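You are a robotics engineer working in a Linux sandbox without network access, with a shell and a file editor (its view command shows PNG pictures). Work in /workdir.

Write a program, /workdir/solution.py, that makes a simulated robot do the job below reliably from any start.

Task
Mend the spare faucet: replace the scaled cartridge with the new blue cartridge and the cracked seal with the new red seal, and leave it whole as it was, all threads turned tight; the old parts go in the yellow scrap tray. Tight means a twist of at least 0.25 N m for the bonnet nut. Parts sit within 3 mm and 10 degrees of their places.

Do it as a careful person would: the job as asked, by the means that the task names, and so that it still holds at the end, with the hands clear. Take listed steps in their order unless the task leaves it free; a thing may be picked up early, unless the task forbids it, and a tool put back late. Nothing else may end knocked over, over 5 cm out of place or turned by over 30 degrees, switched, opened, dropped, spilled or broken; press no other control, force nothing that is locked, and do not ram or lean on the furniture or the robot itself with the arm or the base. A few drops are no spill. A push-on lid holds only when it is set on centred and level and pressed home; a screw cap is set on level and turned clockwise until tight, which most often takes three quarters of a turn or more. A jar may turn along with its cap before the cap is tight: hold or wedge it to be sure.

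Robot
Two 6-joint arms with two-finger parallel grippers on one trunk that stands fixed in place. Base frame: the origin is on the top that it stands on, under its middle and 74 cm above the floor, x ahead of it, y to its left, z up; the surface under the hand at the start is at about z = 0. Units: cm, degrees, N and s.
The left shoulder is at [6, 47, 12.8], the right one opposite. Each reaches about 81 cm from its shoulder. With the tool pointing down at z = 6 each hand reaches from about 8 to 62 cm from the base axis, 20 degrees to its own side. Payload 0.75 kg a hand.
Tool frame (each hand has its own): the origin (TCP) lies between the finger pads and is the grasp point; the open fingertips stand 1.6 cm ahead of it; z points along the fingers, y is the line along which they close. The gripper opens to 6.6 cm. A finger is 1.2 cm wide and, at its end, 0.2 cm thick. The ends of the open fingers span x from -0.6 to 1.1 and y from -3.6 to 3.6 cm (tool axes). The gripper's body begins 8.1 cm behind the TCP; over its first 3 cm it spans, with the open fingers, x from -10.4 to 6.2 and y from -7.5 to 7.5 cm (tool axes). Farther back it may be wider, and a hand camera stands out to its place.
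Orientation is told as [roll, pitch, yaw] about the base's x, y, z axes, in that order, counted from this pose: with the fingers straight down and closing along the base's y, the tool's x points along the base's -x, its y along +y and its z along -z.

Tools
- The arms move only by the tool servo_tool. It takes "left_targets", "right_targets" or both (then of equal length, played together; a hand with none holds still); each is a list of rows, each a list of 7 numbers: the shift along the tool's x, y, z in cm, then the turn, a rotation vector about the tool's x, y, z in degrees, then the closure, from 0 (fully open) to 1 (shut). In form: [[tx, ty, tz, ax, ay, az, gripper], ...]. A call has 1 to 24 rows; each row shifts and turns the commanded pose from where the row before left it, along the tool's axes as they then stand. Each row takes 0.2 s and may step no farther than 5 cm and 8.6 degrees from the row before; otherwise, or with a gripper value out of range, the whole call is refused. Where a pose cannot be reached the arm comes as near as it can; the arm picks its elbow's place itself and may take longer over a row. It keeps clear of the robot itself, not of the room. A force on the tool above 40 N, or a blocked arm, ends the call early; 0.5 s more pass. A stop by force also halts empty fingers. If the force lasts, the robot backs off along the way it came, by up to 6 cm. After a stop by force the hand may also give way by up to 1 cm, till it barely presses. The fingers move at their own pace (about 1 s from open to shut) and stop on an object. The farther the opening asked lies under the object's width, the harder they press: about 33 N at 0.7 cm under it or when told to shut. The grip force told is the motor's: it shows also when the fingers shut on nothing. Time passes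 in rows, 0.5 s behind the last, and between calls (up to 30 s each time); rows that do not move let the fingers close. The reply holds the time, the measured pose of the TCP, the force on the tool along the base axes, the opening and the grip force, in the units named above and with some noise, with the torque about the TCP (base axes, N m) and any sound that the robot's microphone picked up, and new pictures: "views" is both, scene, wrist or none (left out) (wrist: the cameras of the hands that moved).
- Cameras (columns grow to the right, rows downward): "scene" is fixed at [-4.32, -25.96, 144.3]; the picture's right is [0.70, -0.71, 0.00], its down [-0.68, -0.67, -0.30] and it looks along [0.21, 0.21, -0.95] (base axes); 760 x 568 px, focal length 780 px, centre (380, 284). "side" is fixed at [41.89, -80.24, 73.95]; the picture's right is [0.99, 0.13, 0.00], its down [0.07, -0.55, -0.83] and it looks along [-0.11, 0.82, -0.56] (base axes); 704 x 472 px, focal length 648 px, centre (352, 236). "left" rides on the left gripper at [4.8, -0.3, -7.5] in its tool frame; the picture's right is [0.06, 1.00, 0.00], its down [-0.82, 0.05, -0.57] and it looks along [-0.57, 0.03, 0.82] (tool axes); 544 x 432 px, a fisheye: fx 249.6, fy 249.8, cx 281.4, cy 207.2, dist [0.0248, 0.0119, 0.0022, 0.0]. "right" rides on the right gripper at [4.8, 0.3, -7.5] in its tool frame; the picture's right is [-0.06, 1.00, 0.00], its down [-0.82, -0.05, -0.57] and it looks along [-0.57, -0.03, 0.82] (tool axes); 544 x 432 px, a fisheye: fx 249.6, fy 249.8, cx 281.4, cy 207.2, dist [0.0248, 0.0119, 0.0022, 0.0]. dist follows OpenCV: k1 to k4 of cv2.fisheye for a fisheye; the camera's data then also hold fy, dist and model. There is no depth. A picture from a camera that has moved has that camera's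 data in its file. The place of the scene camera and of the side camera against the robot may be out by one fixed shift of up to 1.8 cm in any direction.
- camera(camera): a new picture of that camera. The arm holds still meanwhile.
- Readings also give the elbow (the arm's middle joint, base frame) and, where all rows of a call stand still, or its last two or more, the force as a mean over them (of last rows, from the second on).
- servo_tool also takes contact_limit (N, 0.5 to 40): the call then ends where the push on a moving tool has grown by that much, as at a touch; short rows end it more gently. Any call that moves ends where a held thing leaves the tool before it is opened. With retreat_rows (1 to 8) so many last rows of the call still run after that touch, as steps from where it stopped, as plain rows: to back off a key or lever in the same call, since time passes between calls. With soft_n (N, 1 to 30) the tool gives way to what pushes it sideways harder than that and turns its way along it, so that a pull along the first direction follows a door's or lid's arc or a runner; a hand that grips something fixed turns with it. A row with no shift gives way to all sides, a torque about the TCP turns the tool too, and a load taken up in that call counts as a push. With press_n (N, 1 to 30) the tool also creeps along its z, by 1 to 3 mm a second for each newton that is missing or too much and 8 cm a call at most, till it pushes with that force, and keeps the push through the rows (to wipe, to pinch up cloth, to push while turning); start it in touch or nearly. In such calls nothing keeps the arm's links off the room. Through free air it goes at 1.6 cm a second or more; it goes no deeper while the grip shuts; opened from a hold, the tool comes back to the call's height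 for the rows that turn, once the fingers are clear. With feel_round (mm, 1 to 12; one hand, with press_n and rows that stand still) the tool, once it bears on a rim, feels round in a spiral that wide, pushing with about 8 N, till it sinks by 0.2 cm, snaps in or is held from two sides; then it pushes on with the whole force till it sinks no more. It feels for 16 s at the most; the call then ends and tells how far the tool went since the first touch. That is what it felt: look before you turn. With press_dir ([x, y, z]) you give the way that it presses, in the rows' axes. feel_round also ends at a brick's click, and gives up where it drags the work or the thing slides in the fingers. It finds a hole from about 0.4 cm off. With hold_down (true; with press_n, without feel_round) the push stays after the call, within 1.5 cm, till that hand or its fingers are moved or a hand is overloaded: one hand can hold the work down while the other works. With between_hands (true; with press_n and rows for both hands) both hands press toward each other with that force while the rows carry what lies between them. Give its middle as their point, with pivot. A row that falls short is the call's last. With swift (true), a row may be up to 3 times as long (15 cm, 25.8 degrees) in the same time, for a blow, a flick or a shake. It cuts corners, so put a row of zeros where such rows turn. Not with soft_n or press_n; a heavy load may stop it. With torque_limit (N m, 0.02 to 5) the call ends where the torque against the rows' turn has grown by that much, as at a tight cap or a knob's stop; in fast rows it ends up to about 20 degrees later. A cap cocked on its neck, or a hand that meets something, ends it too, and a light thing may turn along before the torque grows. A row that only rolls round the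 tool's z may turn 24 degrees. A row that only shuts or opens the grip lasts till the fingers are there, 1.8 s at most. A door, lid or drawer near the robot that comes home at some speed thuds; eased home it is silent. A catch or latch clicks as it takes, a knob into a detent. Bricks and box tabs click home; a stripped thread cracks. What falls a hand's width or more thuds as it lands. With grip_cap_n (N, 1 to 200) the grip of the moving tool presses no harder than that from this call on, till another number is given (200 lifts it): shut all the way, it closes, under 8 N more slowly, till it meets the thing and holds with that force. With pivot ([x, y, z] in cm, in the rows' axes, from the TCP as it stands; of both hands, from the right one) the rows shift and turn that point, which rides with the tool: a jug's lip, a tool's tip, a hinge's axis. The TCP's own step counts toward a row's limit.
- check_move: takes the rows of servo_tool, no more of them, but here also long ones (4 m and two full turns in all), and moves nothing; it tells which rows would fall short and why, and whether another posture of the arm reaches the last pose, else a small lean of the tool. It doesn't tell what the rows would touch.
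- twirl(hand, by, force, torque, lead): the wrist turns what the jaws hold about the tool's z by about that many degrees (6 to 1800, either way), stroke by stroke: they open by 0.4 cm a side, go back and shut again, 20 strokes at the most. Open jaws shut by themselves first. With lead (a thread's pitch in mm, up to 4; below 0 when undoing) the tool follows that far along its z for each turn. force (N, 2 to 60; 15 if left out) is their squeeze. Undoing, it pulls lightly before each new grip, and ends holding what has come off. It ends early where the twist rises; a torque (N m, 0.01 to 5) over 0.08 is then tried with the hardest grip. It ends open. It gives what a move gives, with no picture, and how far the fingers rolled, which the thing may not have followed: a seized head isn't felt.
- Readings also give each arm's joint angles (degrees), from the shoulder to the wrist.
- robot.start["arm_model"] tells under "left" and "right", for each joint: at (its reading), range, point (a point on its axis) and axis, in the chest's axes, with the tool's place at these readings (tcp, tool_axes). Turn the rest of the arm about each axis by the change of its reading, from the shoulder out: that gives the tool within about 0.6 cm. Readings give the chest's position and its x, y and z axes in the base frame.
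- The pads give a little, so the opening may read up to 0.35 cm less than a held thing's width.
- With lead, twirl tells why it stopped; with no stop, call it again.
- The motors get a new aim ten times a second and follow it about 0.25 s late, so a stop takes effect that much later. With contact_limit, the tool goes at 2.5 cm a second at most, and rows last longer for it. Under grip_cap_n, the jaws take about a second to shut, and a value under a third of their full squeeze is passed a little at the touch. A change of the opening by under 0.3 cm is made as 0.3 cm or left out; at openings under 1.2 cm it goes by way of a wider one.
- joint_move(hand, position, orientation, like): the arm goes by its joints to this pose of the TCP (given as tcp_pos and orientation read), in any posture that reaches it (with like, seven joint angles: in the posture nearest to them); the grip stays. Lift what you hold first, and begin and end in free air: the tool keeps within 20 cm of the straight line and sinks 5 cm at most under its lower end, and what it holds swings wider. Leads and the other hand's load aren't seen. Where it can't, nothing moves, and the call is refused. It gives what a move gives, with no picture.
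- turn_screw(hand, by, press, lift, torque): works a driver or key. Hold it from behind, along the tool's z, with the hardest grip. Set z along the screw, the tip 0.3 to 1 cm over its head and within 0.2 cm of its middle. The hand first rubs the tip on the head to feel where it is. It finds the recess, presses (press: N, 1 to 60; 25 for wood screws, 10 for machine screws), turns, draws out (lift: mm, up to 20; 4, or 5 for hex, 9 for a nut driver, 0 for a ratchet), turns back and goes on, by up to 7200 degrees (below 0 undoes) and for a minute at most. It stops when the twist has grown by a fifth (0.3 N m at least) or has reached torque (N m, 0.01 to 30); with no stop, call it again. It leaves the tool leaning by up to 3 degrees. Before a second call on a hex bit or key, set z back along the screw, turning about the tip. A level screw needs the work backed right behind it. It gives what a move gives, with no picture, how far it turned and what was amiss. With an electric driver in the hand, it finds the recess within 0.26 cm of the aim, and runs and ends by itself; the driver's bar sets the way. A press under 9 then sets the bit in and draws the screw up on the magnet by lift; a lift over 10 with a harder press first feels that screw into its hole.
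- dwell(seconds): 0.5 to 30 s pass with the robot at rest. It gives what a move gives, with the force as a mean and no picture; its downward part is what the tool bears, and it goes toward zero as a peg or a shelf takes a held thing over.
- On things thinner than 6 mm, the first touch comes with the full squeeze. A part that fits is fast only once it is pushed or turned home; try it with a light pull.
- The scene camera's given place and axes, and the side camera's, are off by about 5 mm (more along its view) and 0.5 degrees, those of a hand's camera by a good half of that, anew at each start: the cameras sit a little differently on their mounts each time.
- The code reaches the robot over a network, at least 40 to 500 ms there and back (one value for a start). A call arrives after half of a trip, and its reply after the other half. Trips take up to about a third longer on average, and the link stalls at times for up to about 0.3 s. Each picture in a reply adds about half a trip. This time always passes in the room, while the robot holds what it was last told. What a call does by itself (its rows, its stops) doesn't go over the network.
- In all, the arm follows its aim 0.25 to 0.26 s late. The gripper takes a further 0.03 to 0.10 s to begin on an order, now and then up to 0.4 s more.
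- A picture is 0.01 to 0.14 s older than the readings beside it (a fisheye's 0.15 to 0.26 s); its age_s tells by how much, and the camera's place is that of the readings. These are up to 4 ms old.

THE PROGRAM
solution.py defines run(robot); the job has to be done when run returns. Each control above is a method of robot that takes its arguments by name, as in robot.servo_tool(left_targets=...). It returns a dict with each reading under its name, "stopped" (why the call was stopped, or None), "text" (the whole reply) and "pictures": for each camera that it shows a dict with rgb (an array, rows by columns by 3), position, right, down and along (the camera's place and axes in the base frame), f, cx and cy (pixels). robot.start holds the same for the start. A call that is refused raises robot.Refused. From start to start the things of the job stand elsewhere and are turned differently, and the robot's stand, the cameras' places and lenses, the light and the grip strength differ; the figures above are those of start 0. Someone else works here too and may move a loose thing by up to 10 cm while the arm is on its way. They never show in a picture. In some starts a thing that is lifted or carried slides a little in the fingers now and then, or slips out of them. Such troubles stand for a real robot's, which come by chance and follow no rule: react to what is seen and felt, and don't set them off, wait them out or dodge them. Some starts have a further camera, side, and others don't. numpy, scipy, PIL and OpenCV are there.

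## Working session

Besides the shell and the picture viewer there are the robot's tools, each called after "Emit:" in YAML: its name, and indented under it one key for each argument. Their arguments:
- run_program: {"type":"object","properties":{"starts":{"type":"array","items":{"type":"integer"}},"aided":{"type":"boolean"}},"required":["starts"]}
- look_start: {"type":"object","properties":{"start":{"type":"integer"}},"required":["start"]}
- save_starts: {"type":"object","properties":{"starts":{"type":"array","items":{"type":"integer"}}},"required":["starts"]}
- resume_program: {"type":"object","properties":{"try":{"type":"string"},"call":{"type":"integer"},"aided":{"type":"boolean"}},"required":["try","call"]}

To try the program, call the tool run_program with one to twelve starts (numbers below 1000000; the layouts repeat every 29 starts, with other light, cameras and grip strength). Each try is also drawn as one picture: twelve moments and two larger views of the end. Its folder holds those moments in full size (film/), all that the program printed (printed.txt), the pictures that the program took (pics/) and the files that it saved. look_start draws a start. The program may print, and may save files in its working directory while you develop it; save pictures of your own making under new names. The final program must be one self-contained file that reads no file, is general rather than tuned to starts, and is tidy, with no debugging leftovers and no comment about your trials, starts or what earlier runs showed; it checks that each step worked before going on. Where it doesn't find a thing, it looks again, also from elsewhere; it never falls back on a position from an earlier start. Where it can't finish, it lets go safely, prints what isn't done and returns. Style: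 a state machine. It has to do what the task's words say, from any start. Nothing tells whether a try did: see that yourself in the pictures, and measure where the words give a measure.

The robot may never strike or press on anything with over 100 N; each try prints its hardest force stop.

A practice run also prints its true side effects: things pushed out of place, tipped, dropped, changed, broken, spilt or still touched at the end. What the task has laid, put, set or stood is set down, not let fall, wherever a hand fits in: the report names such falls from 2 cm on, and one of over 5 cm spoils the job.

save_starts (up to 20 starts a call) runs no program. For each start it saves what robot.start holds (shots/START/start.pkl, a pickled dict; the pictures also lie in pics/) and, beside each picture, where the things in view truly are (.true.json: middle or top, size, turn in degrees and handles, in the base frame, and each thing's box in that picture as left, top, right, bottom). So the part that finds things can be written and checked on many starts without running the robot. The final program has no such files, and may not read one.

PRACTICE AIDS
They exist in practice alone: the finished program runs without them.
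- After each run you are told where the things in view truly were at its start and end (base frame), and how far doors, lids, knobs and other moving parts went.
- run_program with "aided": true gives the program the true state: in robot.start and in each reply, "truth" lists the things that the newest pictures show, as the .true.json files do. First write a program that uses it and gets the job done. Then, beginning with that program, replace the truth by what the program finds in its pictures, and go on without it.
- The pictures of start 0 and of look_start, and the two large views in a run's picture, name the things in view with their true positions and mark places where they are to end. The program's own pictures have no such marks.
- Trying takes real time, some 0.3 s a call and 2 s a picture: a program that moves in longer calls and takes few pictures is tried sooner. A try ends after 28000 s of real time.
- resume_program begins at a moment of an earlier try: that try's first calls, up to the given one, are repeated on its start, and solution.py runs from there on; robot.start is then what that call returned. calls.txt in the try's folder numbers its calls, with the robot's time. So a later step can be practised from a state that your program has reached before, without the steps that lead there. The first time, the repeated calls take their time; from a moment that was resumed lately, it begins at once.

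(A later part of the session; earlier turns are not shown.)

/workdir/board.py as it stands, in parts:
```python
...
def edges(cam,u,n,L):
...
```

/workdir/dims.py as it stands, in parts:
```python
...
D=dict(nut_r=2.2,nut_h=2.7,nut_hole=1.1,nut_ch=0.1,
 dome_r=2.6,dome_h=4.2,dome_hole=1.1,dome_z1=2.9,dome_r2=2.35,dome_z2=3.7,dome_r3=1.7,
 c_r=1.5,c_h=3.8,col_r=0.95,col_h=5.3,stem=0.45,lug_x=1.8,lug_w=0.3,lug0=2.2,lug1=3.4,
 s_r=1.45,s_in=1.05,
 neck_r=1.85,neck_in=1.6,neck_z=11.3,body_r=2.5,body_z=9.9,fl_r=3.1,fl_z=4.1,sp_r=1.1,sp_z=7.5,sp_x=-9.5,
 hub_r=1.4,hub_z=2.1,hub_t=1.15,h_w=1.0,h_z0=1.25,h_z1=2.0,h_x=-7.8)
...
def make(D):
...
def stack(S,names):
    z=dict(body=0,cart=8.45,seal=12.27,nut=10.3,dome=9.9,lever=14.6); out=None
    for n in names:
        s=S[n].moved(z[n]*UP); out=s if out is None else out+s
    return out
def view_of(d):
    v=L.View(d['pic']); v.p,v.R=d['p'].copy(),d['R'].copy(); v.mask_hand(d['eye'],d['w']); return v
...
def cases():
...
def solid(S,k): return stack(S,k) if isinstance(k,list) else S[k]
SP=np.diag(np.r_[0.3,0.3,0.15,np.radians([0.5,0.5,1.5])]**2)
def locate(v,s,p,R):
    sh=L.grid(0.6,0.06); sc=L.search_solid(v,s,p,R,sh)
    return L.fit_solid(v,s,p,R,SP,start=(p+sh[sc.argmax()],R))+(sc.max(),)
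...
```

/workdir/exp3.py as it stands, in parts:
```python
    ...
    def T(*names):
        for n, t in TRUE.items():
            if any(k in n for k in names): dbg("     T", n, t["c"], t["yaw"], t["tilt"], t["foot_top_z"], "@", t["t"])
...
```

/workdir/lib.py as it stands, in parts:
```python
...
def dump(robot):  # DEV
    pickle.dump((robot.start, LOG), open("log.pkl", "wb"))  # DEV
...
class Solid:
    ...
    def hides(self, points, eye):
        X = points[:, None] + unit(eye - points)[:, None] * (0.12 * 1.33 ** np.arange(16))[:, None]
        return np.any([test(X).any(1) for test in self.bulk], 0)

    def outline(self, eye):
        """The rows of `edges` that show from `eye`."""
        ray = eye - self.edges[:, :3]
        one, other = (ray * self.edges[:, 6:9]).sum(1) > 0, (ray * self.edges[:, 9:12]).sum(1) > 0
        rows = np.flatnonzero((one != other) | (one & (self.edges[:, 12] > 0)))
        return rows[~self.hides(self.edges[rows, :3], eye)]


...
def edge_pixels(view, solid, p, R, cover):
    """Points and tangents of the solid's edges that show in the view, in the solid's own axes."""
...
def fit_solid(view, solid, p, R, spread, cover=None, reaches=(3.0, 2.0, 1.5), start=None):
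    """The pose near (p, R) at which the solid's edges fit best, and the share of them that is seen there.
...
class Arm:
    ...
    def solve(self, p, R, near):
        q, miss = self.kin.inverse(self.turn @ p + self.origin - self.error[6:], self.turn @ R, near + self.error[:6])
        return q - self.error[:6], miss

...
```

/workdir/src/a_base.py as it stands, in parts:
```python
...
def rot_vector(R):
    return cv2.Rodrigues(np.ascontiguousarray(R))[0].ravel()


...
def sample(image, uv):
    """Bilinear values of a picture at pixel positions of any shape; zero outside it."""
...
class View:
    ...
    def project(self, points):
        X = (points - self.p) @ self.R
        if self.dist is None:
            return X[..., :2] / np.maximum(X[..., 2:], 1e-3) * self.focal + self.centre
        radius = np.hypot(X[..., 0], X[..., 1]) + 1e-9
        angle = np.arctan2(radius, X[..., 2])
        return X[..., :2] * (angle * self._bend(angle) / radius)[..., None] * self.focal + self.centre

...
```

```bash
cd /workdir; cat src/d_arm.py dev_head.py build.py logs.py dims.py mont.py data.py
```

```text
# ---------------------------------------------------------------- one arm

HOOK = [lambda r: None]  # DEV


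class Trouble(Exception):
    """A step did not work out."""


class Arm:
    """Moves one hand in the work frame. It keeps an estimate of how the true pose differs from
    the one read (an offset for each joint and one for the shoulder), renewed by each picture."""
    FRICTION = np.radians([0.15, 0.7, 0.35, 0.22, 0.2, 0.3])
    PLAY = np.radians([0.2, 0.3, 0.3, 0.7, 0.7, 1.2])

    def __init__(self, robot, side, origin, turn):
        self.robot, self.side, self.origin, self.turn = robot, side, origin, turn
        self.kin = Kinematics(robot.start, side)
        self.shoulder = (self.kin.points[1] - origin) @ turn
        self.sign = 1 if side == "left" else -1
        self.error = np.zeros(9)
        self.doubt = np.diag(np.r_[np.radians([1.0, 0.7, 0.7, 2.5, 2.5, 2.5]), 2.0, 2.0, 0.5] ** 2)
        self.preload = np.zeros(6)
        self.closure = 0.0
        self.eye, self.looks = None, 0
        self.q = None
        self._read(robot.start)
        self.seen_at = self.q

    def _read(self, reply):
        self.reply = reply
        rough = np.radians(reply[self.side + "_joint angles"])[Kinematics.JOINTS]
        self.q = self.kin.inverse(*read_pose(reply, self.side), rough)[0]
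        self.width = reply[self.side + "_width"]

    def pose(self):
        p, R, _ = self.kin.forward(self.q + self.error[:6])
        return (p + self.error[6:] - self.origin) @ self.turn, self.turn.T @ R

    def solve(self, p, R, near):
        q, miss = self.kin.inverse(self.turn @ p + self.origin - self.error[6:], self.turn @ R, near + self.error[:6])
        return q - self.error[:6], miss

    def call(self, name, **arguments):
        self._read(getattr(self.robot, name)(**arguments))
        LOG.append((name, self.side, arguments, self.reply, self.pose(), self.preload.copy())); NCALL[0] += 1  # DEV
        if extra(self.reply): dbg("   TEXT", extra(self.reply))  # DEV
        return self.reply

    def path(self, poses, step, swing=8.0):
        """Joint angles along straight lines through the poses, one set for each row."""
        (p, R), q, out = self.pose(), self.q, []
        for p_to, R_to in poses:
            turn = rot_vector(R.T @ R_to)
            count = int(np.ceil(max(np.linalg.norm(p_to - p) / step, np.degrees(np.linalg.norm(turn)) / swing, 1)))
            for t in np.arange(1, count + 1) / count:
                q, miss = self.solve(p + t * (p_to - p), R @ rot(t * turn), q)
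                out.append(q)
            p, R = np.asarray(p_to, float), R_to
        if miss > 1.0:
            raise Trouble("the %s hand does not reach %s" % (self.side, np.round(p, 1)))
        return out

    def follow(self, joints, still=0, **options):
        """Runs through joint angles, aiming past each by what the joint's friction holds back."""
        q_from, load = self.q, self.preload
        p, R, _ = self.kin.forward(q_from + load)
        rows, last, loads = [], q_from, load.copy()
        for q in joints:
            moving = np.abs(q - last) > np.radians(0.04)
            loads = np.where(moving, np.sign(q - last) * self.FRICTION, loads)
            last = np.where(moving, q, last)
            p_to, R_to, _ = self.kin.forward(last + loads)
            turn = rot_vector(R.T @ R_to)
            parts = int(max(np.linalg.norm(p_to - p) / 4.95, np.degrees(np.linalg.norm(turn)) / 8.55)) + 1
            for k in range(parts):
                shift = (p_to - p) @ R @ rot(turn * k / parts) / parts
                rows.append([float(v) for v in (*shift, *np.degrees(turn / parts), self.closure)])
            p, R = p_to, R_to
        rows += [[0.0] * 6 + [self.closure]] * still
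        views = options.pop("views", None)
        for k in range(0, len(rows), 24):
            shown = {"views": views} if views and k + 24 >= len(rows) else {}
            reply = self.call("servo_tool", **{self.side + "_targets": rows[k:k + 24]}, **options, **shown)
            if reply["stopped"] or "out of reach" in reply["text"]:
                self.preload = np.zeros(6)
                return False
        LOG.append(("aim", self.side, q_from, load, last, loads, self.q))  # DEV
        self.preload = np.clip(last + loads - self.q, -self.FRICTION, self.FRICTION)
        return True

    def move(self, *poses, step=4.0, look=False, **options):
        """Goes through the poses; with look it returns a view from the last one, else whether it got there."""
        if look:
            options.update(still=2, views="wrist")
        arrived = self.follow(self.path(poses, step, 7.5), **options)
        return self.look(self.reply["pictures"].get(self.side) if "pictures" in self.reply else None) if look else arrived

    def look(self, picture=None):
        """A view in the work frame, whose landmarks have renewed the arm's error."""
        if picture is None:
            shot = self.robot.camera(camera=self.side)
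            picture = shot["pictures"][self.side]
            self.reply = dict(self.reply, truth=shot.get("truth")); NCALL[0] += 1  # DEV
        HOOK[0](self.reply)  # DEV
        view = View(picture)
        self.looks += 1
        first = self.looks < 4
        if self.eye is None:
            p, R = read_pose(self.reply, self.side)
            view.p, view.R = (view.p - p) @ R, R.T @ view.R
            quality = fit_mount(view, self.width)
            self.eye = view.p, view.R
            dbg("mount", self.side, view.p, quality)  # DEV
        travel = np.abs(self.q - self.seen_at)
        drift = np.r_[0.6 * np.minimum(travel, self.PLAY) + np.radians(0.03), [0.01 + 0.05 * travel[:3].max()] * 3]
        self.doubt, self.seen_at = self.doubt + np.diag(drift ** 2), self.q
        p, R = self.pose()
        view.p, view.R = p + R @ self.eye[0], R @ self.eye[1]
        J = self.kin.forward(self.q + self.error[:6])[2]
        shift, turn = self.turn.T @ J[:3], self.turn.T @ J[3:]
        A = np.block([[shift + np.cross(turn.T, view.p - p).T, self.turn.T], [turn, np.zeros((3, 3))]])
        spread = A @ self.doubt @ A.T
        change, told, count = fit_landmarks(view, spread, (12, 6, 3))
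        if first or (view.p[2] > 17 and np.abs(change[:3]).max() < 0.6):
            self.error = self.error + self.doubt @ A.T @ np.linalg.solve(spread, change)
            self.doubt = np.linalg.inv(np.linalg.inv(self.doubt) + A.T @ told @ A)
        dbg("  look", self.side, count, "change", change[:3], np.degrees(change[3:]), "err", np.degrees(self.error[:6]), self.error[6:])  # DEV
        LOG.append(("look", self.side, picture, self.reply, view.p, view.R, self.pose(), self.eye, self.q, told))  # DEV
        return view

    def settle(self, p, R, tolerance=0.08, depth=0.15, tries=5):
        """Corrects the pose by small steps, sparing the joints that stick most."""
        for _ in range(tries):
            p_now, R_now = self.pose()
            miss = np.r_[p - p_now, rot_vector(R @ R_now.T)]
            scale = np.array([tolerance, tolerance, depth, *np.radians([1.0, 1.0, 1.5])])
            dbg("  settle", miss[:3], np.degrees(miss[3:]))  # DEV
            if np.all(np.abs(miss) <= scale):
                return True
            J = self.kin.forward(self.q + self.error[:6])[2]
            J = np.vstack([self.turn.T @ J[:3], self.turn.T @ J[3:]]) / scale[:, None]
            best = None
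            for used in ([0, 2, 3, 4, 5], range(6)):
                step = np.zeros(6)
                step[used] = np.linalg.lstsq(J[:, used], miss / scale, rcond=None)[0]
                if best is None and np.abs(J @ step - miss / scale).max() < 0.6:
                    best = step
            self.follow([self.q + best])
        return False

    def grip(self, width, **options):
        self.closure = float(np.clip(1 - width / FULL_OPEN, 0, 1))
        self.call("servo_tool", **{self.side + "_targets": [[0.0] * 6 + [self.closure]]}, **options)
        return self.width
import pickle, time, traceback, sys, os, builtins  # DEV
LOG = []  # DEV
np.set_printoptions(precision=2, suppress=True, linewidth=220)  # DEV
DBG = []  # DEV
def dbg(*a):  # DEV
    if not DBG: DBG.append(open("dbg.txt", "w") if "runs" in os.getcwd() else sys.stdout)  # DEV
    builtins.print(*a, file=DBG[0], flush=True)  # DEV
def extra(r):  # DEV
    return [l for l in r["text"].split("\n") if ("out of reach" in l or not l.startswith(("left_", "right_", "chest", "t:", "stops so far", "left joints", "right joints")))]  # DEV
def note(tag, arm):  # DEV
    p, R = arm.pose(); r = arm.reply; s = arm.side  # DEV
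    dbg("==", tag, "t", r["t"], "#%d" % NCALL[0], s, p, "z", R[:, 2], "w", arm.width, r[s + "_grip_force"], "F", r[s + "_wrist_force"], r[s + "_ft_torque"], "q", np.degrees(arm.q).round())  # DEV
    LOG.append(("note", tag))  # DEV
NCALL = [0]  # DEV
T0 = time.time()  # DEV
def dump(robot):  # DEV
    pickle.dump((robot.start, LOG), open("log.pkl", "wb"))  # DEV
START = int(os.getcwd().split("start")[-1]) if "runs" in os.getcwd() else 0  # DEV
import sys,glob,re
# build.py dev <extra file> | final
mode=sys.argv[1]; parts=[open(f).read() for f in sorted(glob.glob('/workdir/src/*.py'))]
if mode!='final':
    parts.insert(1,open('/workdir/dev_head.py').read())
    for f in sys.argv[2:]: parts.append('\n\n'+open(f).read())
src=''.join(parts)
if mode=='final': src=''.join(l for l in src.splitlines(True) if '# DEV' not in l)
compile(src,'solution.py','exec')
open('/workdir/solution.py' if mode!='lib' else '/workdir/lib.py','w').write(src)
import pickle,numpy as np,cv2,glob,os
np.set_printoptions(precision=2,suppress=True,linewidth=200)
def looks(run):
    """list of dicts for each look; tag = the note that follows, prev = the note before"""
    st,LOG=pickle.load(open(f'/workdir/runs/{run}/log.pkl','rb'))
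    F=np.array([*[t for t in st['truth'] if t['name']=='faucet dome'][0]['centre'][:2],0.]) if st.get('truth') else None
    out=[];prev='';TR={}
    for e in LOG:
        if e[0]=='note':
            for d in out:
                if d['tag'] is None: d['tag']=e[1]
            prev=e[1]
        if e[0]=='look':
            r=e[3]; now={t['name']:dict(t,c=np.array(t['centre'])-F) for t in r.get('truth') or [] if 'centre' in t}; TR=dict(TR,**now)
            out.append(dict(run=run,side=e[1],pic=e[2],reply=r,p=e[4],R=e[5],pose=e[6],eye=e[7],q=e[8],tag=None,prev=prev,truth=TR,now=now,w=r[e[1]+'_width'],F=F,start=st,t=r['t']))
    return out
def draw(view,pts,box=None,scale=3,colours=None,text=''):
    uv=[view.project(p) for p in pts]
    if box is None:
        a=np.vstack(uv); c=(a.min(0)+a.max(0))/2; h=max(np.ptp(a,axis=0).max()/2+12,30); box=(c[0]-h,c[1]-h,2*h); scale=scale/(2*h)
    M=np.array([[scale,0,-box[0]*scale],[0,scale,-box[1]*scale]]); n=int(round(box[2]*scale))
    im=cv2.warpAffine(np.clip(view.rgb[...,::-1],0,255).astype(np.uint8),M,(n,n),flags=cv2.INTER_CUBIC)
    for k,u in enumerate(uv):
        for x,y in (u-box[:2])*scale: cv2.circle(im,(int(x*16),int(y*16)),14,(colours or [(0,255,0),(255,0,255),(255,255,0),(0,0,255)])[k%4],-1,cv2.LINE_AA,4)
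    cv2.putText(im,text,(2,12),0,0.42,(0,255,255),1); return im
import lib as L,logs,numpy as np,mont,sys,pickle,time
from lib import turned,block,rot_z,rot,UP
D=dict(nut_r=2.2,nut_h=2.7,nut_hole=1.1,nut_ch=0.1,
 dome_r=2.6,dome_h=4.2,dome_hole=1.1,dome_z1=2.9,dome_r2=2.35,dome_z2=3.7,dome_r3=1.7,
 c_r=1.5,c_h=3.8,col_r=0.95,col_h=5.3,stem=0.45,lug_x=1.8,lug_w=0.3,lug0=2.2,lug1=3.4,
 s_r=1.45,s_in=1.05,
 neck_r=1.85,neck_in=1.6,neck_z=11.3,body_r=2.5,body_z=9.9,fl_r=3.1,fl_z=4.1,sp_r=1.1,sp_z=7.5,sp_x=-9.5,
 hub_r=1.4,hub_z=2.1,hub_t=1.15,h_w=1.0,h_z0=1.25,h_z1=2.0,h_x=-7.8)
try: D.update(pickle.load(open('dims.pkl','rb')))
except Exception: pass
def make(D):
    globals().update(D); S={}
    S['nut']=turned((nut_r,0,1),(nut_r,nut_h,1),(nut_hole,nut_h,1),(nut_hole,0,0))
    S['dome']=turned((dome_r,0,1),(dome_r,dome_z1,0),(dome_r2,dome_z2,0),(dome_r3,dome_h,0),(dome_hole,dome_h,1),(dome_hole,0,0))
    S['cart']=turned((c_r,0,1),(c_r,c_h,1),(0,c_h,0))+turned((col_r,c_h,1),(col_r,col_h,1),(0,col_h,0))+block(-stem,stem,-stem,stem,col_h,7.5)+block(1.4,lug_x,-lug_w,lug_w,lug0,lug1)
    S['seal']=turned((s_r,0,1),(s_r,0.4,1),(s_in,0.4,1),(s_in,0,0))
    S['body']=turned((fl_r,3.7,1),(fl_r,fl_z,1),(0,fl_z,0))+turned((body_r,fl_z,1),(body_r,body_z,1),(0,body_z,0))+turned((neck_r,body_z,1),(neck_r,neck_z,1),(neck_in,neck_z,1),(neck_in,0,0))+turned((sp_r,2,-1),(sp_r,-sp_x,1),(0,-sp_x,0)).moved([0,0,sp_z],rot([0,-np.pi/2,0]))
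    S['lever']=turned((hub_r,0,1),(hub_r,hub_z,0),(hub_t,2.4,1),(0,2.4,0))+block(h_x,-0.9,-h_w,h_w,h_z0,h_z1)
    return S
def stack(S,names):
    z=dict(body=0,cart=8.45,seal=12.27,nut=10.3,dome=9.9,lever=14.6); out=None
    for n in names:
        s=S[n].moved(z[n]*UP); out=s if out is None else out+s
    return out
def view_of(d):
    v=L.View(d['pic']); v.p,v.R=d['p'].copy(),d['R'].copy(); v.mask_hand(d['eye'],d['w']); return v
def bodypose(d):
    b=d['truth']['spare faucet body']; R=rot_z(b['yaw']+90); return (b['c']+R@[1.5,0,0])*[1,1,0],R
def part(d,name):
    t=d['truth'][name]; R=rot_z(t['yaw']+90); off={'new blue cartridge':0.15,'scaled cartridge':0.15,'spare faucet lever':-3.15}.get(name,0)
    p=t['c']-R@[off,0,0]; p[2]=t['foot_top_z'][0]
    if 'lever' in name and t['tilt']>8:
        R=R@rot([0,-np.radians(t['tilt']),0]); p=t['c']-R@[-3.15,0,1.2]
    return p,R
def cases():
    C=[]
    for run in ['006_start20','006_start22','006_start15','006_start1','006_start5','007_start3','007_start6','007_start7','007_start20','007_start25']:
        for d in logs.looks(run):
            g=d['tag']; ok=d['truth']['spare faucet body']['tilt']==0
            st={'over lever':'body cart dome lever','at lever':'body cart dome lever','over dome':'body cart dome','at dome':'body cart dome','over nut':'body cart nut','over seal':'body cart seal','at seal':'body cart seal','over red seal':'body cart seal','view':'body'}.get(g)
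            if g=='at nut' and d['t']<100: st='body cart nut'
            if g=='at lever' and d['t']>100: st=None
            if run[:3]=='006' and (d['t']>100 or g=='view'): st=None
            if run in('006_start5',) and g=='over nut': st=None
            if st and ok: C.append((d,st.split(),bodypose(d)))
            one={'lever parked':('lever','spare faucet lever'),'dome parked':('dome','faucet dome'),'nut parked':('nut','bonnet nut'),'at blue cart':('cart','new blue cartridge'),'at red seal':('seal','new red seal')}.get(g)
            if d['t']>200 and g in('at nut','at dome','at lever'): one={'at nut':('nut','bonnet nut'),'at dome':('dome','faucet dome'),'at lever':('lever','spare faucet lever')}[g]
            if one and run[:3]=='007' and one[1] in d['now'] and d['truth'][one[1]]['c'][2]<6 and d['truth'][one[1]]['tilt'] in (0,11): C.append((d,one[0],part(d,one[1])))
    return C
def solid(S,k): return stack(S,k) if isinstance(k,list) else S[k]
SP=np.diag(np.r_[0.3,0.3,0.15,np.radians([0.5,0.5,1.5])]**2)
def locate(v,s,p,R):
    sh=L.grid(0.6,0.06); sc=L.search_solid(v,s,p,R,sh)
    return L.fit_solid(v,s,p,R,SP,start=(p+sh[sc.argmax()],R))+(sc.max(),)
if __name__=='__main__':
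    C=cases(); print(len(C)); S=make(D); ims=[]; seen={}
    for d,k,(p,R) in C:
        key=str(k); seen[key]=seen.get(key,0)+1
        if seen[key]!=int(sys.argv[1]): continue
        v=view_of(d); s=solid(S,k); p1,R1,share,sc=locate(v,s,p,R); pts=L.edge_pixels(v,s,p1,R1,None)[0]@R1.T+p1
        v.rgb=255*(v.rgb/255)**0.7
        ims.append(logs.draw(v,[pts],None,370,text='%s %.2f %.2f %s'%(d['tag'],sc,share,(p1-p).round(2))))
    mont.mont(ims,4,'pics/m.png')
import cv2,sys,numpy as np
def mont(ims,cols,out,scale=1):
    ims=[cv2.imread(i) if isinstance(i,str) else i for i in ims]
    h=max(i.shape[0] for i in ims); w=max(i.shape[1] for i in ims)
    t=[]
    for i in ims:
        z=np.zeros((h,w,3),np.uint8); z[:i.shape[0],:i.shape[1]]=i if i.ndim==3 else i[...,None]; t.append(z)
    while len(t)%cols: t.append(np.zeros((h,w,3),np.uint8))
    m=np.vstack([np.hstack(t[k:k+cols]) for k in range(0,len(t),cols)])
    if scale!=1: m=cv2.resize(m,None,fx=scale,fy=scale,interpolation=cv2.INTER_AREA if scale<1 else cv2.INTER_CUBIC)
    cv2.imwrite(out,m)
if __name__=='__main__':
    # mont.py cols scale x0,y0,x1,y1|- files...
    cols=int(sys.argv[1]); sc=float(sys.argv[2]); ims=[]
    for f in sys.argv[4:]:
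        im=cv2.imread(f)
        if sys.argv[3]!='-':
            x0,y0,x1,y1=map(int,sys.argv[3].split(',')); im=im[y0:y1,x0:x1]
        im=cv2.resize(im,None,fx=sc,fy=sc,interpolation=cv2.INTER_AREA if sc<1 else cv2.INTER_CUBIC)
        cv2.putText(im,f.split('/')[-1][:-4],(2,12),0,0.45,(255,0,255),1)
        ims.append(im)
    mont(ims,cols,'/workdir/pics/m.png')
import pickle,json,glob,cv2,numpy as np
def start(i): return pickle.load(open(f'/workdir/shots/{i}/start.pkl','rb'))
def truth(i):
    th={}
    for f in glob.glob(f'/workdir/shots/{i}/pics/*.true.json'):
        for t in json.load(open(f))['things']: th[t['name']]=t
    return th
def F(i): return np.array([*truth(i)['faucet dome']['centre'][:2],0.])
def pic(f):
    d=json.load(open(f[:-4]+'.json')); d['rgb']=cv2.imread(f)[...,::-1].copy(); return d
```

```bash
cd /workdir; cat exp3.py; cat fake.py; nproc; free -g
```

```text
TRUE = {}
V = lambda *v: np.array(v, float)

def run(robot):
    try:
        explore(robot)
    except Exception:
        dbg(traceback.format_exc()); print(traceback.format_exc()[-100:])
    dump(robot)

def explore(robot):
    F = np.array([*[t for t in robot.start["truth"] if t["name"] == "faucet dome"][0]["centre"][:2], 0.0])
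    def hook(r):
        for t in r.get("truth") or []:
            if "centre" in t: TRUE[t["name"]] = dict(t, c=np.array(t["centre"]) - F, t=r["t"])
        b = TRUE["spare faucet body"]; yaw = wrap(b["yaw"] + 90)
        BODY[:] = *(b["c"] + rot_z(yaw) @ V(1.5, 0, 0))[:2], yaw
    HOOK[0] = hook
    def G(k): return [t for n, t in TRUE.items() if k in n][0]
    def T(*names):
        for n, t in TRUE.items():
            if any(k in n for k in names): dbg("     T", n, t["c"], t["yaw"], t["tilt"], t["foot_top_z"], "@", t["t"])
    def AX(z): return V(BODY[0], BODY[1], z)
    def AT(k, z): return V(*G(k)["c"][:2], z)
    arms = {s: Arm(robot, s, F, np.eye(3)) for s in ("left", "right")}
    a, b = arms["left"], arms["right"]
    a.look(robot.start["pictures"]["left"]); b.look(robot.start["pictures"]["right"])
    def up(a, z, R=None): a.move((V(*a.pose()[0][:2], z), a.pose()[1] if R is None else R))
    def reach(a, p, R, tag, *names):
        a.move((p, R), look=True, step=3); a.settle(p, R, tries=3); note(tag, a); T(*names)
    def park(a, p, R, tag, over, width):
        a.move((V(*a.pose()[0][:2], over), a.pose()[1]), (V(p[0], p[1], over), R), (p + 2 * UP, R), look=True)
        a.move((p - 0.1 * UP, R), step=0.5, contact_limit=20); note(tag + " down", a)
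        if a.pose()[0][2] > p[2] + 1: raise Trouble("not down")
        a.grip(width); a.preload[:] = 0
        a.move((p - 5 * R[:, 2], R), look=True); note(tag + " parked", a); T(tag)
    def fetch(a, k, z, R, width, over):
        a.closure = 1 - width / 6.6
        a.move((V(*a.pose()[0][:2], over), a.pose()[1]), (AT(k, over), R), (AT(k, z) - 5 * R[:, 2], R), look=True)
        reach(a, AT(k, z), R, "at " + k, k); a.grip(0); note(k + " gripped", a)
        a.move((AT(k, z + 3), R), step=1); a.move((AT(k, over), R), look=True); note(k + " lifted", a); T(k)
    def bring(a, k, foot, R, off=V(0, 0, 0)):
        for n in range(3):
            miss = AX(foot) + off - AT(k, G(k)["foot_top_z"][0])
            if n and np.abs(miss[:2]).max() < 0.07: break
            p = a.pose()[0] + miss
            if n == 0: a.move((V(p[0], p[1], a.pose()[0][2]), R), (p + 0.7 * UP, R), look=True)
            else: a.settle(p, R, 0.05, 0.2, tries=3); a.look()
            note(k + " aligned", a); T(k)
    def press(a, k, n, rows=5, **o):
        d = [float(v) for v in -UP @ a.pose()[1]]
        a.call("servo_tool", **{a.side + "_targets": [[0] * 6 + [a.closure]] * rows}, press_n=n, press_dir=d, views="wrist", **o); a.preload[:] = 0
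        a.look(a.reply["pictures"][a.side]); note("%s pressed %d" % (k, n), a); T(k, "body")
    def lower(a, k, foot, R):
        p = a.pose()[0] + UP * (foot - G(k)["foot_top_z"][0])
        a.move((p, R), step=0.4, contact_limit=14); a.look(); note(k + " lowered", a); T(k, "body")
        if G(k)["foot_top_z"][0] > foot + 0.7: press(a, k, 12, feel_round=4)
    def roll(to, before=None, after=None, **options):
        d = np.degrees(a.q[5]) - to; n = int(np.ceil(abs(d) / 23.9)); rows = []
        if before is not None: a.closure = before; rows.append([0] * 6 + [a.closure])
        rows += [[0, 0, 0, 0, 0, float(d / n), a.closure]] * n
        if after is not None: rows.append([0] * 6 + [a.closure]); a.closure = after
        a.call("servo_tool", left_targets=rows + [[0] * 6 + [a.closure]], **options)
        if "views" in options: a.look(a.reply["pictures"]["left"])
    R0 = attitude(0, 20)
    reach(a, AX(16.1) - 4 * R0[:, 2], R0, "over lever"); a.closure = 0.3
    reach(a, AX(16.1), R0, "at lever")
    a.grip(0)
    a.move((AX(19.1), R0), step=0.7, look=True); note("lever pulled", a); T("lever", "body")
    park(a, V(-0.5, 12.7, 2.8), R0, "lever", 19, 3.8); a.closure = 0
    head = bearing(-a.shoulder); Rl = attitude(head, 15); Rv = attitude(head); Rp = attitude(-30, 15)
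    up(a, 19.5, Rl); reach(a, AX(18.5), Rl, "over dome")
    reach(a, AX(13.4), Rl, "at dome"); a.grip(0); note("dome gripped", a)
    a.move((AX(20.0), Rl), step=0.7, look=True); note("dome lifted", a); T("dome", "body")
    park(a, V(-2, 33, 3.6), Rp, "dome", 20, 6.6)
    up(a, 19.5, Rl); reach(a, AX(18.5), Rl, "over nut", "nut", "body")
    a.move((AX(15), attitude(head, 5))); reach(a, AX(12.6), Rv, "at nut")
    OPEN = 1 - 5.6 / 6.6; last = 0
    for k in range(11):
        roll(-165, views="wrist"); note("rolled back", a); T("nut")
        foot, top = G("nut")["foot_top_z"]
        if k > 5 and foot <= last: break
        last = foot
        if k % 3 == 0: a.settle(AX(top - 0.4), attitude(bearing(-a.pose()[1][:, 0])), 0.1, 0.3, tries=2)
        roll(165, 1.0, OPEN); note("nut turned", a)
    roll(0); z = G("nut")["foot_top_z"][1] - 0.3
    reach(a, AX(z), Rl, "regrip nut"); a.grip(0); note("nut gripped", a)
    a.move((AX(z + 0.8), Rl), step=0.2, look=True); note("nut tugged", a); T("nut", "body")
    if G("nut")["foot_top_z"][0] < foot + 0.25: raise Trouble("nut holds")
    a.move((AX(19.5), Rl), step=0.7, look=True); note("nut lifted", a); T("nut", "body", "cracked", "scaled")
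    park(a, V(-7.5, 18.5, 3.3), attitude(-60, 15), "nut", 19.5, 5.6)
    up(a, 19, Rl); a.closure = 1 - 3.8 / 6.6; reach(a, AX(18), Rl, "over seal", "cracked", "scaled")
    reach(a, AX(13.75 + 0.12 * (START % 3)), Rl, "at seal"); a.look(); a.grip(0, grip_cap_n=10); note("seal gripped", a); a.look(); T("cracked")
    a.move((AX(19), Rl), step=0.7, look=True); note("seal lifted", a); T("cracked", "scaled", "body")
    if G("cracked")["c"][2] > 15: park(a, V(8, 17.5, 3.0 if G("scaled")["c"][2] < 13 else 6.8), Rp, "cracked", 19, 3.8)
    a.grip(3.5, grip_cap_n=200)
    Rc = attitude(-90, 25)
    if G("scaled")["c"][2] > 10:
        up(a, 19, Rc); reach(a, AX(18.5), Rc, "over cartridge")
        reach(a, AX(15.5), Rc, "at cartridge"); a.grip(0); note("cartridge gripped", a); a.look()
        a.move((AX(16.7), Rc), step=0.3, look=True); note("cartridge tugged", a); T("scaled", "body")
        a.move((AX(20), Rc), step=0.7, look=True); note("cartridge lifted", a); T("scaled", "body")
        park(a, V(8, 23, 1.3 + 7.05), attitude(-60, 25), "scaled", 20, 3.0)
    up(a, 19)
    for p, R in ((AX(16), Rc), (AX(14), R0)):
        a.move((p, R), look=True); note("view", a)
    a.move((V(-6, 26, 24), Rl))
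    # new cartridge
    Rc = attitude(90, 30)
    b.move((V(-2, -16, 22), attitude(70, 20)), look=True)
    fetch(b, "blue cart", G("blue cart")["foot_top_z"][0] + 7.05, attitude(G("blue cart")["yaw"] + 180, 30), 4, 20.5)
    b.move((V(0, -9, 20.5), Rc), look=True); T("blue cart")
    bring(b, "blue cart", 11.7, Rc, V(0.1, 0, 0) * (START % 3))
    lower(b, "blue cart", 8.45, Rc); press(b, "blue cart", 8); press(b, "blue cart", 20)
    b.grip(4); b.move((b.pose()[0] - 4 * Rc[:, 2], Rc), look=True); T("blue cart", "body")
    Rs = attitude(70, 28)
    b.move((V(-4, -20, 19), Rs)); b.grip(4.4, grip_cap_n=10)
    fetch(b, "red seal", 1.9 + 1.25, Rs, 4.4, 18.5)
    bring(b, "red seal", 16.3, Rs)
    lower(b, "red seal", 12.3, Rs); press(b, "red seal", 8)
    b.grip(3.6); b.move((b.pose()[0] + 5.5 * UP, Rs), look=True, step=1); T("red seal")
    b.grip(2.3, grip_cap_n=200); reach(b, AX(14.8), Rs, "over red seal"); press(b, "red seal", 20)
    b.move((AX(19), Rs), step=1, look=True); T("red seal", "blue cart")
    b.move((V(-6, -26, 24), Rs))
    # nut
    fetch(a, "nut", 3.3, attitude(-60, 15), 5.6, 19.5)
    bring(a, "nut", 16.3, Rl); lower(a, "nut", 11.3, Rl); press(a, "nut", 5)
    a.grip(5.6); z = G("nut")["foot_top_z"][1] - 0.5
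    reach(a, AX(z), Rv, "at nut", "nut")
    tight = 0
    for k in range(12):
        roll(165, views="wrist"); note("rolled back", a); T("nut", "body")
        foot, top = G("nut")["foot_top_z"]
        if k % 3 == 0: a.settle(AX(top - 0.6), attitude(bearing(-a.pose()[1][:, 0])), 0.1, 0.3, tries=2)
        a.grip(0)
        roll(-165, torque_limit=0.3, **(dict(press_n=4) if k < 2 and START % 2 else {})); note("nut turned", a)
        if a.reply["stopped"] and foot < 10.7:
            a.look(); T("nut", "body")
            for j in range(6):
                if a.q[5] < -2.8: break
                a.call("servo_tool", left_targets=[[0, 0, 0, 0, 0, 3.0, 1.0]] * 2 + [[0] * 6 + [1.0]] * 2); a.look(); note("more", a); T("nut", "body")
                if abs(a.reply["left_ft_torque"][2]) > 0.55: break
            tight = 1
        a.grip(5.6)
        if tight: break
    roll(0); a.move((AX(15), attitude(head, 5)), (AX(19), Rl), look=True); T("nut", "body", "red seal", "blue cart")
    fetch(a, "dome", 3.5, Rp, 6.6, 20.2)
    bring(a, "dome", 16.3, Rl); lower(a, "dome", 9.9, Rl); press(a, "dome", 8); press(a, "dome", 16); press(a, "dome", 26)
    a.grip(6.6); a.move((AX(19), Rl), look=True, step=1); T("dome")
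    Rk = rot_z(G("lever")["yaw"] + 90)
    hub = AT("lever", 0) + Rk @ V(3.15, 0, 2.5); Rg = Rk @ attitude(0, 31); a.closure = 1 - 4.0 / 6.6
    a.move((hub + 16 * UP, Rg), (hub - 5 * Rg[:, 2], Rg), look=True); reach(a, hub, Rg, "at lever", "lever"); a.grip(0); note("lever gripped", a)
    a.move((hub + 16 * UP, Rg), (V(0, 6, 19), R0), look=True); T("lever")
    if G("lever")["tilt"] < 6:
        bring(a, "lever", 16.3, R0, V(-3.2, 0, 0)); lower(a, "lever", 14.6, R0); press(a, "lever", 8); press(a, "lever", 16); press(a, "lever", 26)
        a.grip(6.6); a.move((AX(21), R0), look=True, step=1)
    T("body", "cart", "seal", "nut", "dome", "lever")
"""Kinematic stand-in for dry runs: catches crashes, unreachable poses and bad rows."""
import numpy as np, os, sys, json, importlib.util
from scipy.spatial.transform import Rotation as Rot
import data
class Refused(Exception): pass
class Fake:
    Refused=Refused
    def __init__(s,i,L):
        s.L=L; s.start=data.start(i); s.start['truth']=list(data.truth(i).values())+[dict(name='bonnet nut',centre=[0,0,0],size=0,yaw=0,tilt=0,foot_top_z=[10.3,13.0])]+[dict(name=n,centre=list(data.F(i)+[0,0,12.3]),yaw=0,tilt=0,foot_top_z=[8.5,16]) for n in ('cracked seal','scaled cartridge')]
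        s.kin={h:L.Kinematics(s.start,h) for h in ('left','right')}; s.q={h:s.kin[h].home.copy() for h in s.kin}
        s.c={h:L.read_pose(s.start,h) for h in s.kin}; s.w={h:6.6 for h in s.kin}; s.t=0; s.n=0; s.pics=0
    def rep(s,views=None):
        r=dict(s.start); r['t']=round(s.t,1); r['text']=''; r['stopped']=None; s.n+=1
        for h in s.kin:
            p,R,_=s.kin[h].forward(s.q[h]); r[h+'_tcp_pos']=list(p); r[h+'_orientation']=list(Rot.from_matrix(R@np.diag([-1,1,-1])).as_euler('xyz',degrees=True))
            r[h+'_joint angles']=list(np.degrees(np.insert(s.q[h],2,0))); r[h+'_width']=s.w[h]
        r['pictures']={h:dict(p,rgb=np.full_like(p['rgb'],100)) for h,p in s.start['pictures'].items()} if views else {}
        s.pics+=bool(views); return r
    def servo_tool(s,left_targets=None,right_targets=None,views=None,**k):
        for h,rows in (('left',left_targets),('right',right_targets)):
            if rows is None: continue
            assert 1<=len(rows)<=24; json.dumps([rows,k]); p,R=s.c[h]
            for r in rows:
                assert np.linalg.norm(r[:3])<=5 and np.linalg.norm(r[3:6])<=(24 if r[3]==r[4]==0 else 8.6) and 0<=r[6]<=1,r
                p=p+R@np.array(r[:3]); R=R@s.L.rot(np.radians(r[3:6])); s.q[h],m=s.kin[h].inverse(p,R,s.q[h]); s.w[h]=6.6*(1-r[6])
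                lim=s.kin[h].limits
                if m>0.3 or (s.q[h]<lim[:,0]).any() or (s.q[h]>lim[:,1]).any(): print('!!! short',h,round(m,2),p.round(1),np.degrees(s.q[h]).round())
            s.c[h]=p,R
        s.t+=0.2*len(left_targets or right_targets)+0.6; return s.rep(views)
    def camera(s,camera): s.t+=0.2; return s.rep(True)
    def twirl(s,**k): s.t+=15; return s.rep()
def load():
    sp=importlib.util.spec_from_file_location('sol',os.environ.get('SOL','/workdir/solution.py')); L=importlib.util.module_from_spec(sp); sp.loader.exec_module(L)
    L.Arm.FRICTION=np.zeros(6); L.dump=lambda r:None; return L
if __name__=='__main__':
    for i in sys.argv[1:]:
        L=load(); f=Fake(int(i),L); L.run(f); print('@@',i,'t',f.t,'calls',f.n,'pics',f.pics)
2
               total        used        free      shared  buff/cache   available
Mem:               3           0           3           0           0           3
Swap:              0           0           0
```

```bash
cd /workdir; python3 build.py lib; cat > t3.py <<'E'
import dims,lib as L,numpy as np,cv2,mont
C=dims.cases(); d,k,(p,R)=C[0]; v=dims.view_of(d); print(k,p,v.p,v.clear.mean())
S=dims.make(dims.D); s=dims.solid(S,k); print(s.edges.shape)
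e=(v.p-p)@R; ray=e-s.edges[:,:3]
one,other=(ray*s.edges[:,6:9]).sum(1)>0,(ray*s.edges[:,9:12]).sum(1)>0
rows=np.flatnonzero((one!=other)|(one&(s.edges[:,12]>0))); print(len(rows), s.hides(s.edges[rows,:3],e).mean())
print(len(L.edge_pixels(v,s,p,R,None)[0]))
E
python3 t3.py
```

```text
['body', 'cart', 'dome', 'lever'] [0. 0. 0.] [-8.19 12.25 40.18] 0.6249915
(7584, 13)
1014 0.5433925049309665
463
```

```bash
cd /workdir; sed -i "s/        v.rgb=255\*(v.rgb\/255)\*\*0.7/        if len(pts)<3: print('none',d['run'],d['tag'],p,v.p); continue\n        v.rgb=255*(v.rgb\/255)**0.7/" dims.py; time python3 dims.py 2
```

```text
187
none 007_start3 at dome [-1.7 32.9  0. ] [-4.42  5.74 24.79]
none 007_start3 at lever [-1.29 12.77  1.12] [-4.45  5.95 24.6 ]
real	0m0.676s
user	0m0.663s
sys	0m0.124s
```

View /workdir/pics/m.png

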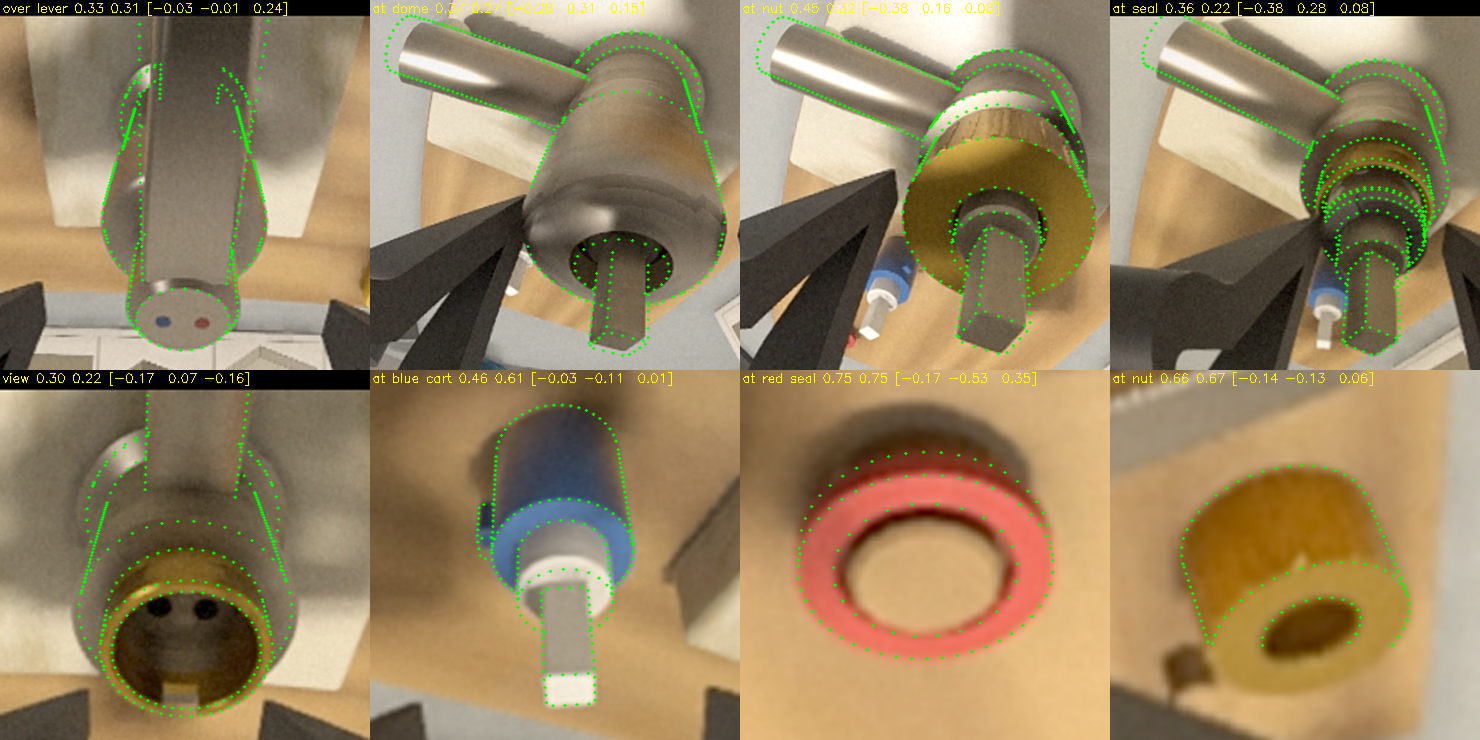

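```bash
cd /workdir; cat > calib.py <<'E'
import dims,lib as L,numpy as np,pickle,sys,collections
from dims import *
C=[c for c in cases() if not(isinstance(c[1],str) and np.linalg.norm(c[0]['p']-c[2][0])>24)]
V=[view_of(c[0]) for c in C]
for v in V: v.soft=v.lit=v.value=v.warmth=None; v.rgb=None
FIX='nut_r nut_h dome_r dome_h c_r s_r neck_z nut_ch'.split()+sys.argv[2:]
keys=[k for k in D if k not in FIX]
poses={}
for it in range(int(sys.argv[1])):
    S=make(D); Sp=[make(dict(D,**{k:D[k]+1e-4})) for k in keys]; cache={}
    H=np.eye(len(keys))*30; g=np.zeros(len(keys)); sh=collections.defaultdict(list)
    for i,((d,k,(p,R)),v) in enumerate(zip(C,V)):
        if str(k) not in cache:
            s=solid(S,k); cache[str(k)]=s,np.stack([((lambda e:(e[:,:3]-s.edges[:,:3])*1e4 if e.shape==s.edges.shape else 0*s.edges[:,:3])(solid(x,k).edges)) for x in Sp],-1)
        s,dE=cache[str(k)]
        if it%3==0: p1,R1,share,sc=locate(v,s,p,R); poses[i]=p1,R1
        p1,R1,share=L.fit_solid(v,s,p,R,SP,start=poses[i],reaches=(2.5,)); 
        if share==0: continue
        pp,RR=poses[i]; poses[i]=p1,R1
        rows=s.outline((v.p-pp)@RR); rows=rows[L.sample(v.clear,v.project(s.edges[rows,:3]@RR.T+pp))>0.5]
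        b=v.dbg; Jd=np.einsum('ni,ij,njk->nk',b['gain'],RR,dE[rows]); w=b['weight']; J=b['J']
        A=J.T@(J*w[:,None])+np.linalg.inv(SP)*10; B=J.T@(Jd*w[:,None])
        H+=Jd.T@(Jd*w[:,None])-B.T@np.linalg.solve(A,B); g+=Jd.T@(w*b['miss'])-B.T@np.linalg.solve(A,J.T@(w*b['miss'])-10*np.linalg.inv(SP)@np.r_[p1-p,L.rot_vector(R1@R.T)])
        sh[k if isinstance(k,str) else k[-1]+'*'].append(share)
    st=np.linalg.solve(H,g)
    for k,x in zip(keys,st): D[k]+=np.clip(1.8*x,-0.1,0.1)
    make(D)
print({k:(len(x),round(float(np.mean(x)),2)) for k,x in sh.items()})
print({k:round(float(D[k]),2) for k in keys}); pickle.dump(D,open('dims.pkl','wb'))
E
sed -i 's/sp_x=-9.5/sp_x=-8.9/; s/body_r=2.5/body_r=2.6/' dims.py; time python3 calib.py 12; python3 dims.py 4
```

```text
{'lever*': (34, 0.46), 'dome*': (23, 0.47), 'nut*': (18, 0.48), 'lever': (11, 0.48), 'dome': (13, 0.59), 'nut': (12, 0.55), 'seal*': (18, 0.41), 'body*': (10, 0.43), 'cart': (10, 0.64), 'seal': (8, 0.75)}
{'nut_hole': 1.11, 'dome_hole': 1.23, 'dome_z1': 2.9, 'dome_r2': 2.59, 'dome_z2': 3.5, 'dome_r3': 1.79, 'c_h': 3.86, 'col_r': 0.95, 'col_h': 4.98, 'stem': 0.45, 'lug_x': 1.74, 'lug_w': 0.45, 'lug0': 2.35, 'lug1': 3.3, 's_in': 1.01, 'neck_r': 1.84, 'neck_in': 1.54, 'body_r': 2.61, 'body_z': 9.98, 'fl_r': 3.33, 'fl_z': 4.0, 'sp_r': 1.19, 'sp_z': 7.62, 'sp_x': -8.86, 'hub_r': 1.47, 'hub_z': 2.1, 'hub_t': 1.2, 'h_w': 0.91, 'h_z0': 1.48, 'h_z1': 2.16, 'h_x': -7.82}
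187
none 007_start6 at red seal [ -4.  -24.    1.7] [-0.43 -9.61 20.9 ]
real	0m33.200s
user	0m30.668s
sys	0m2.562s
```

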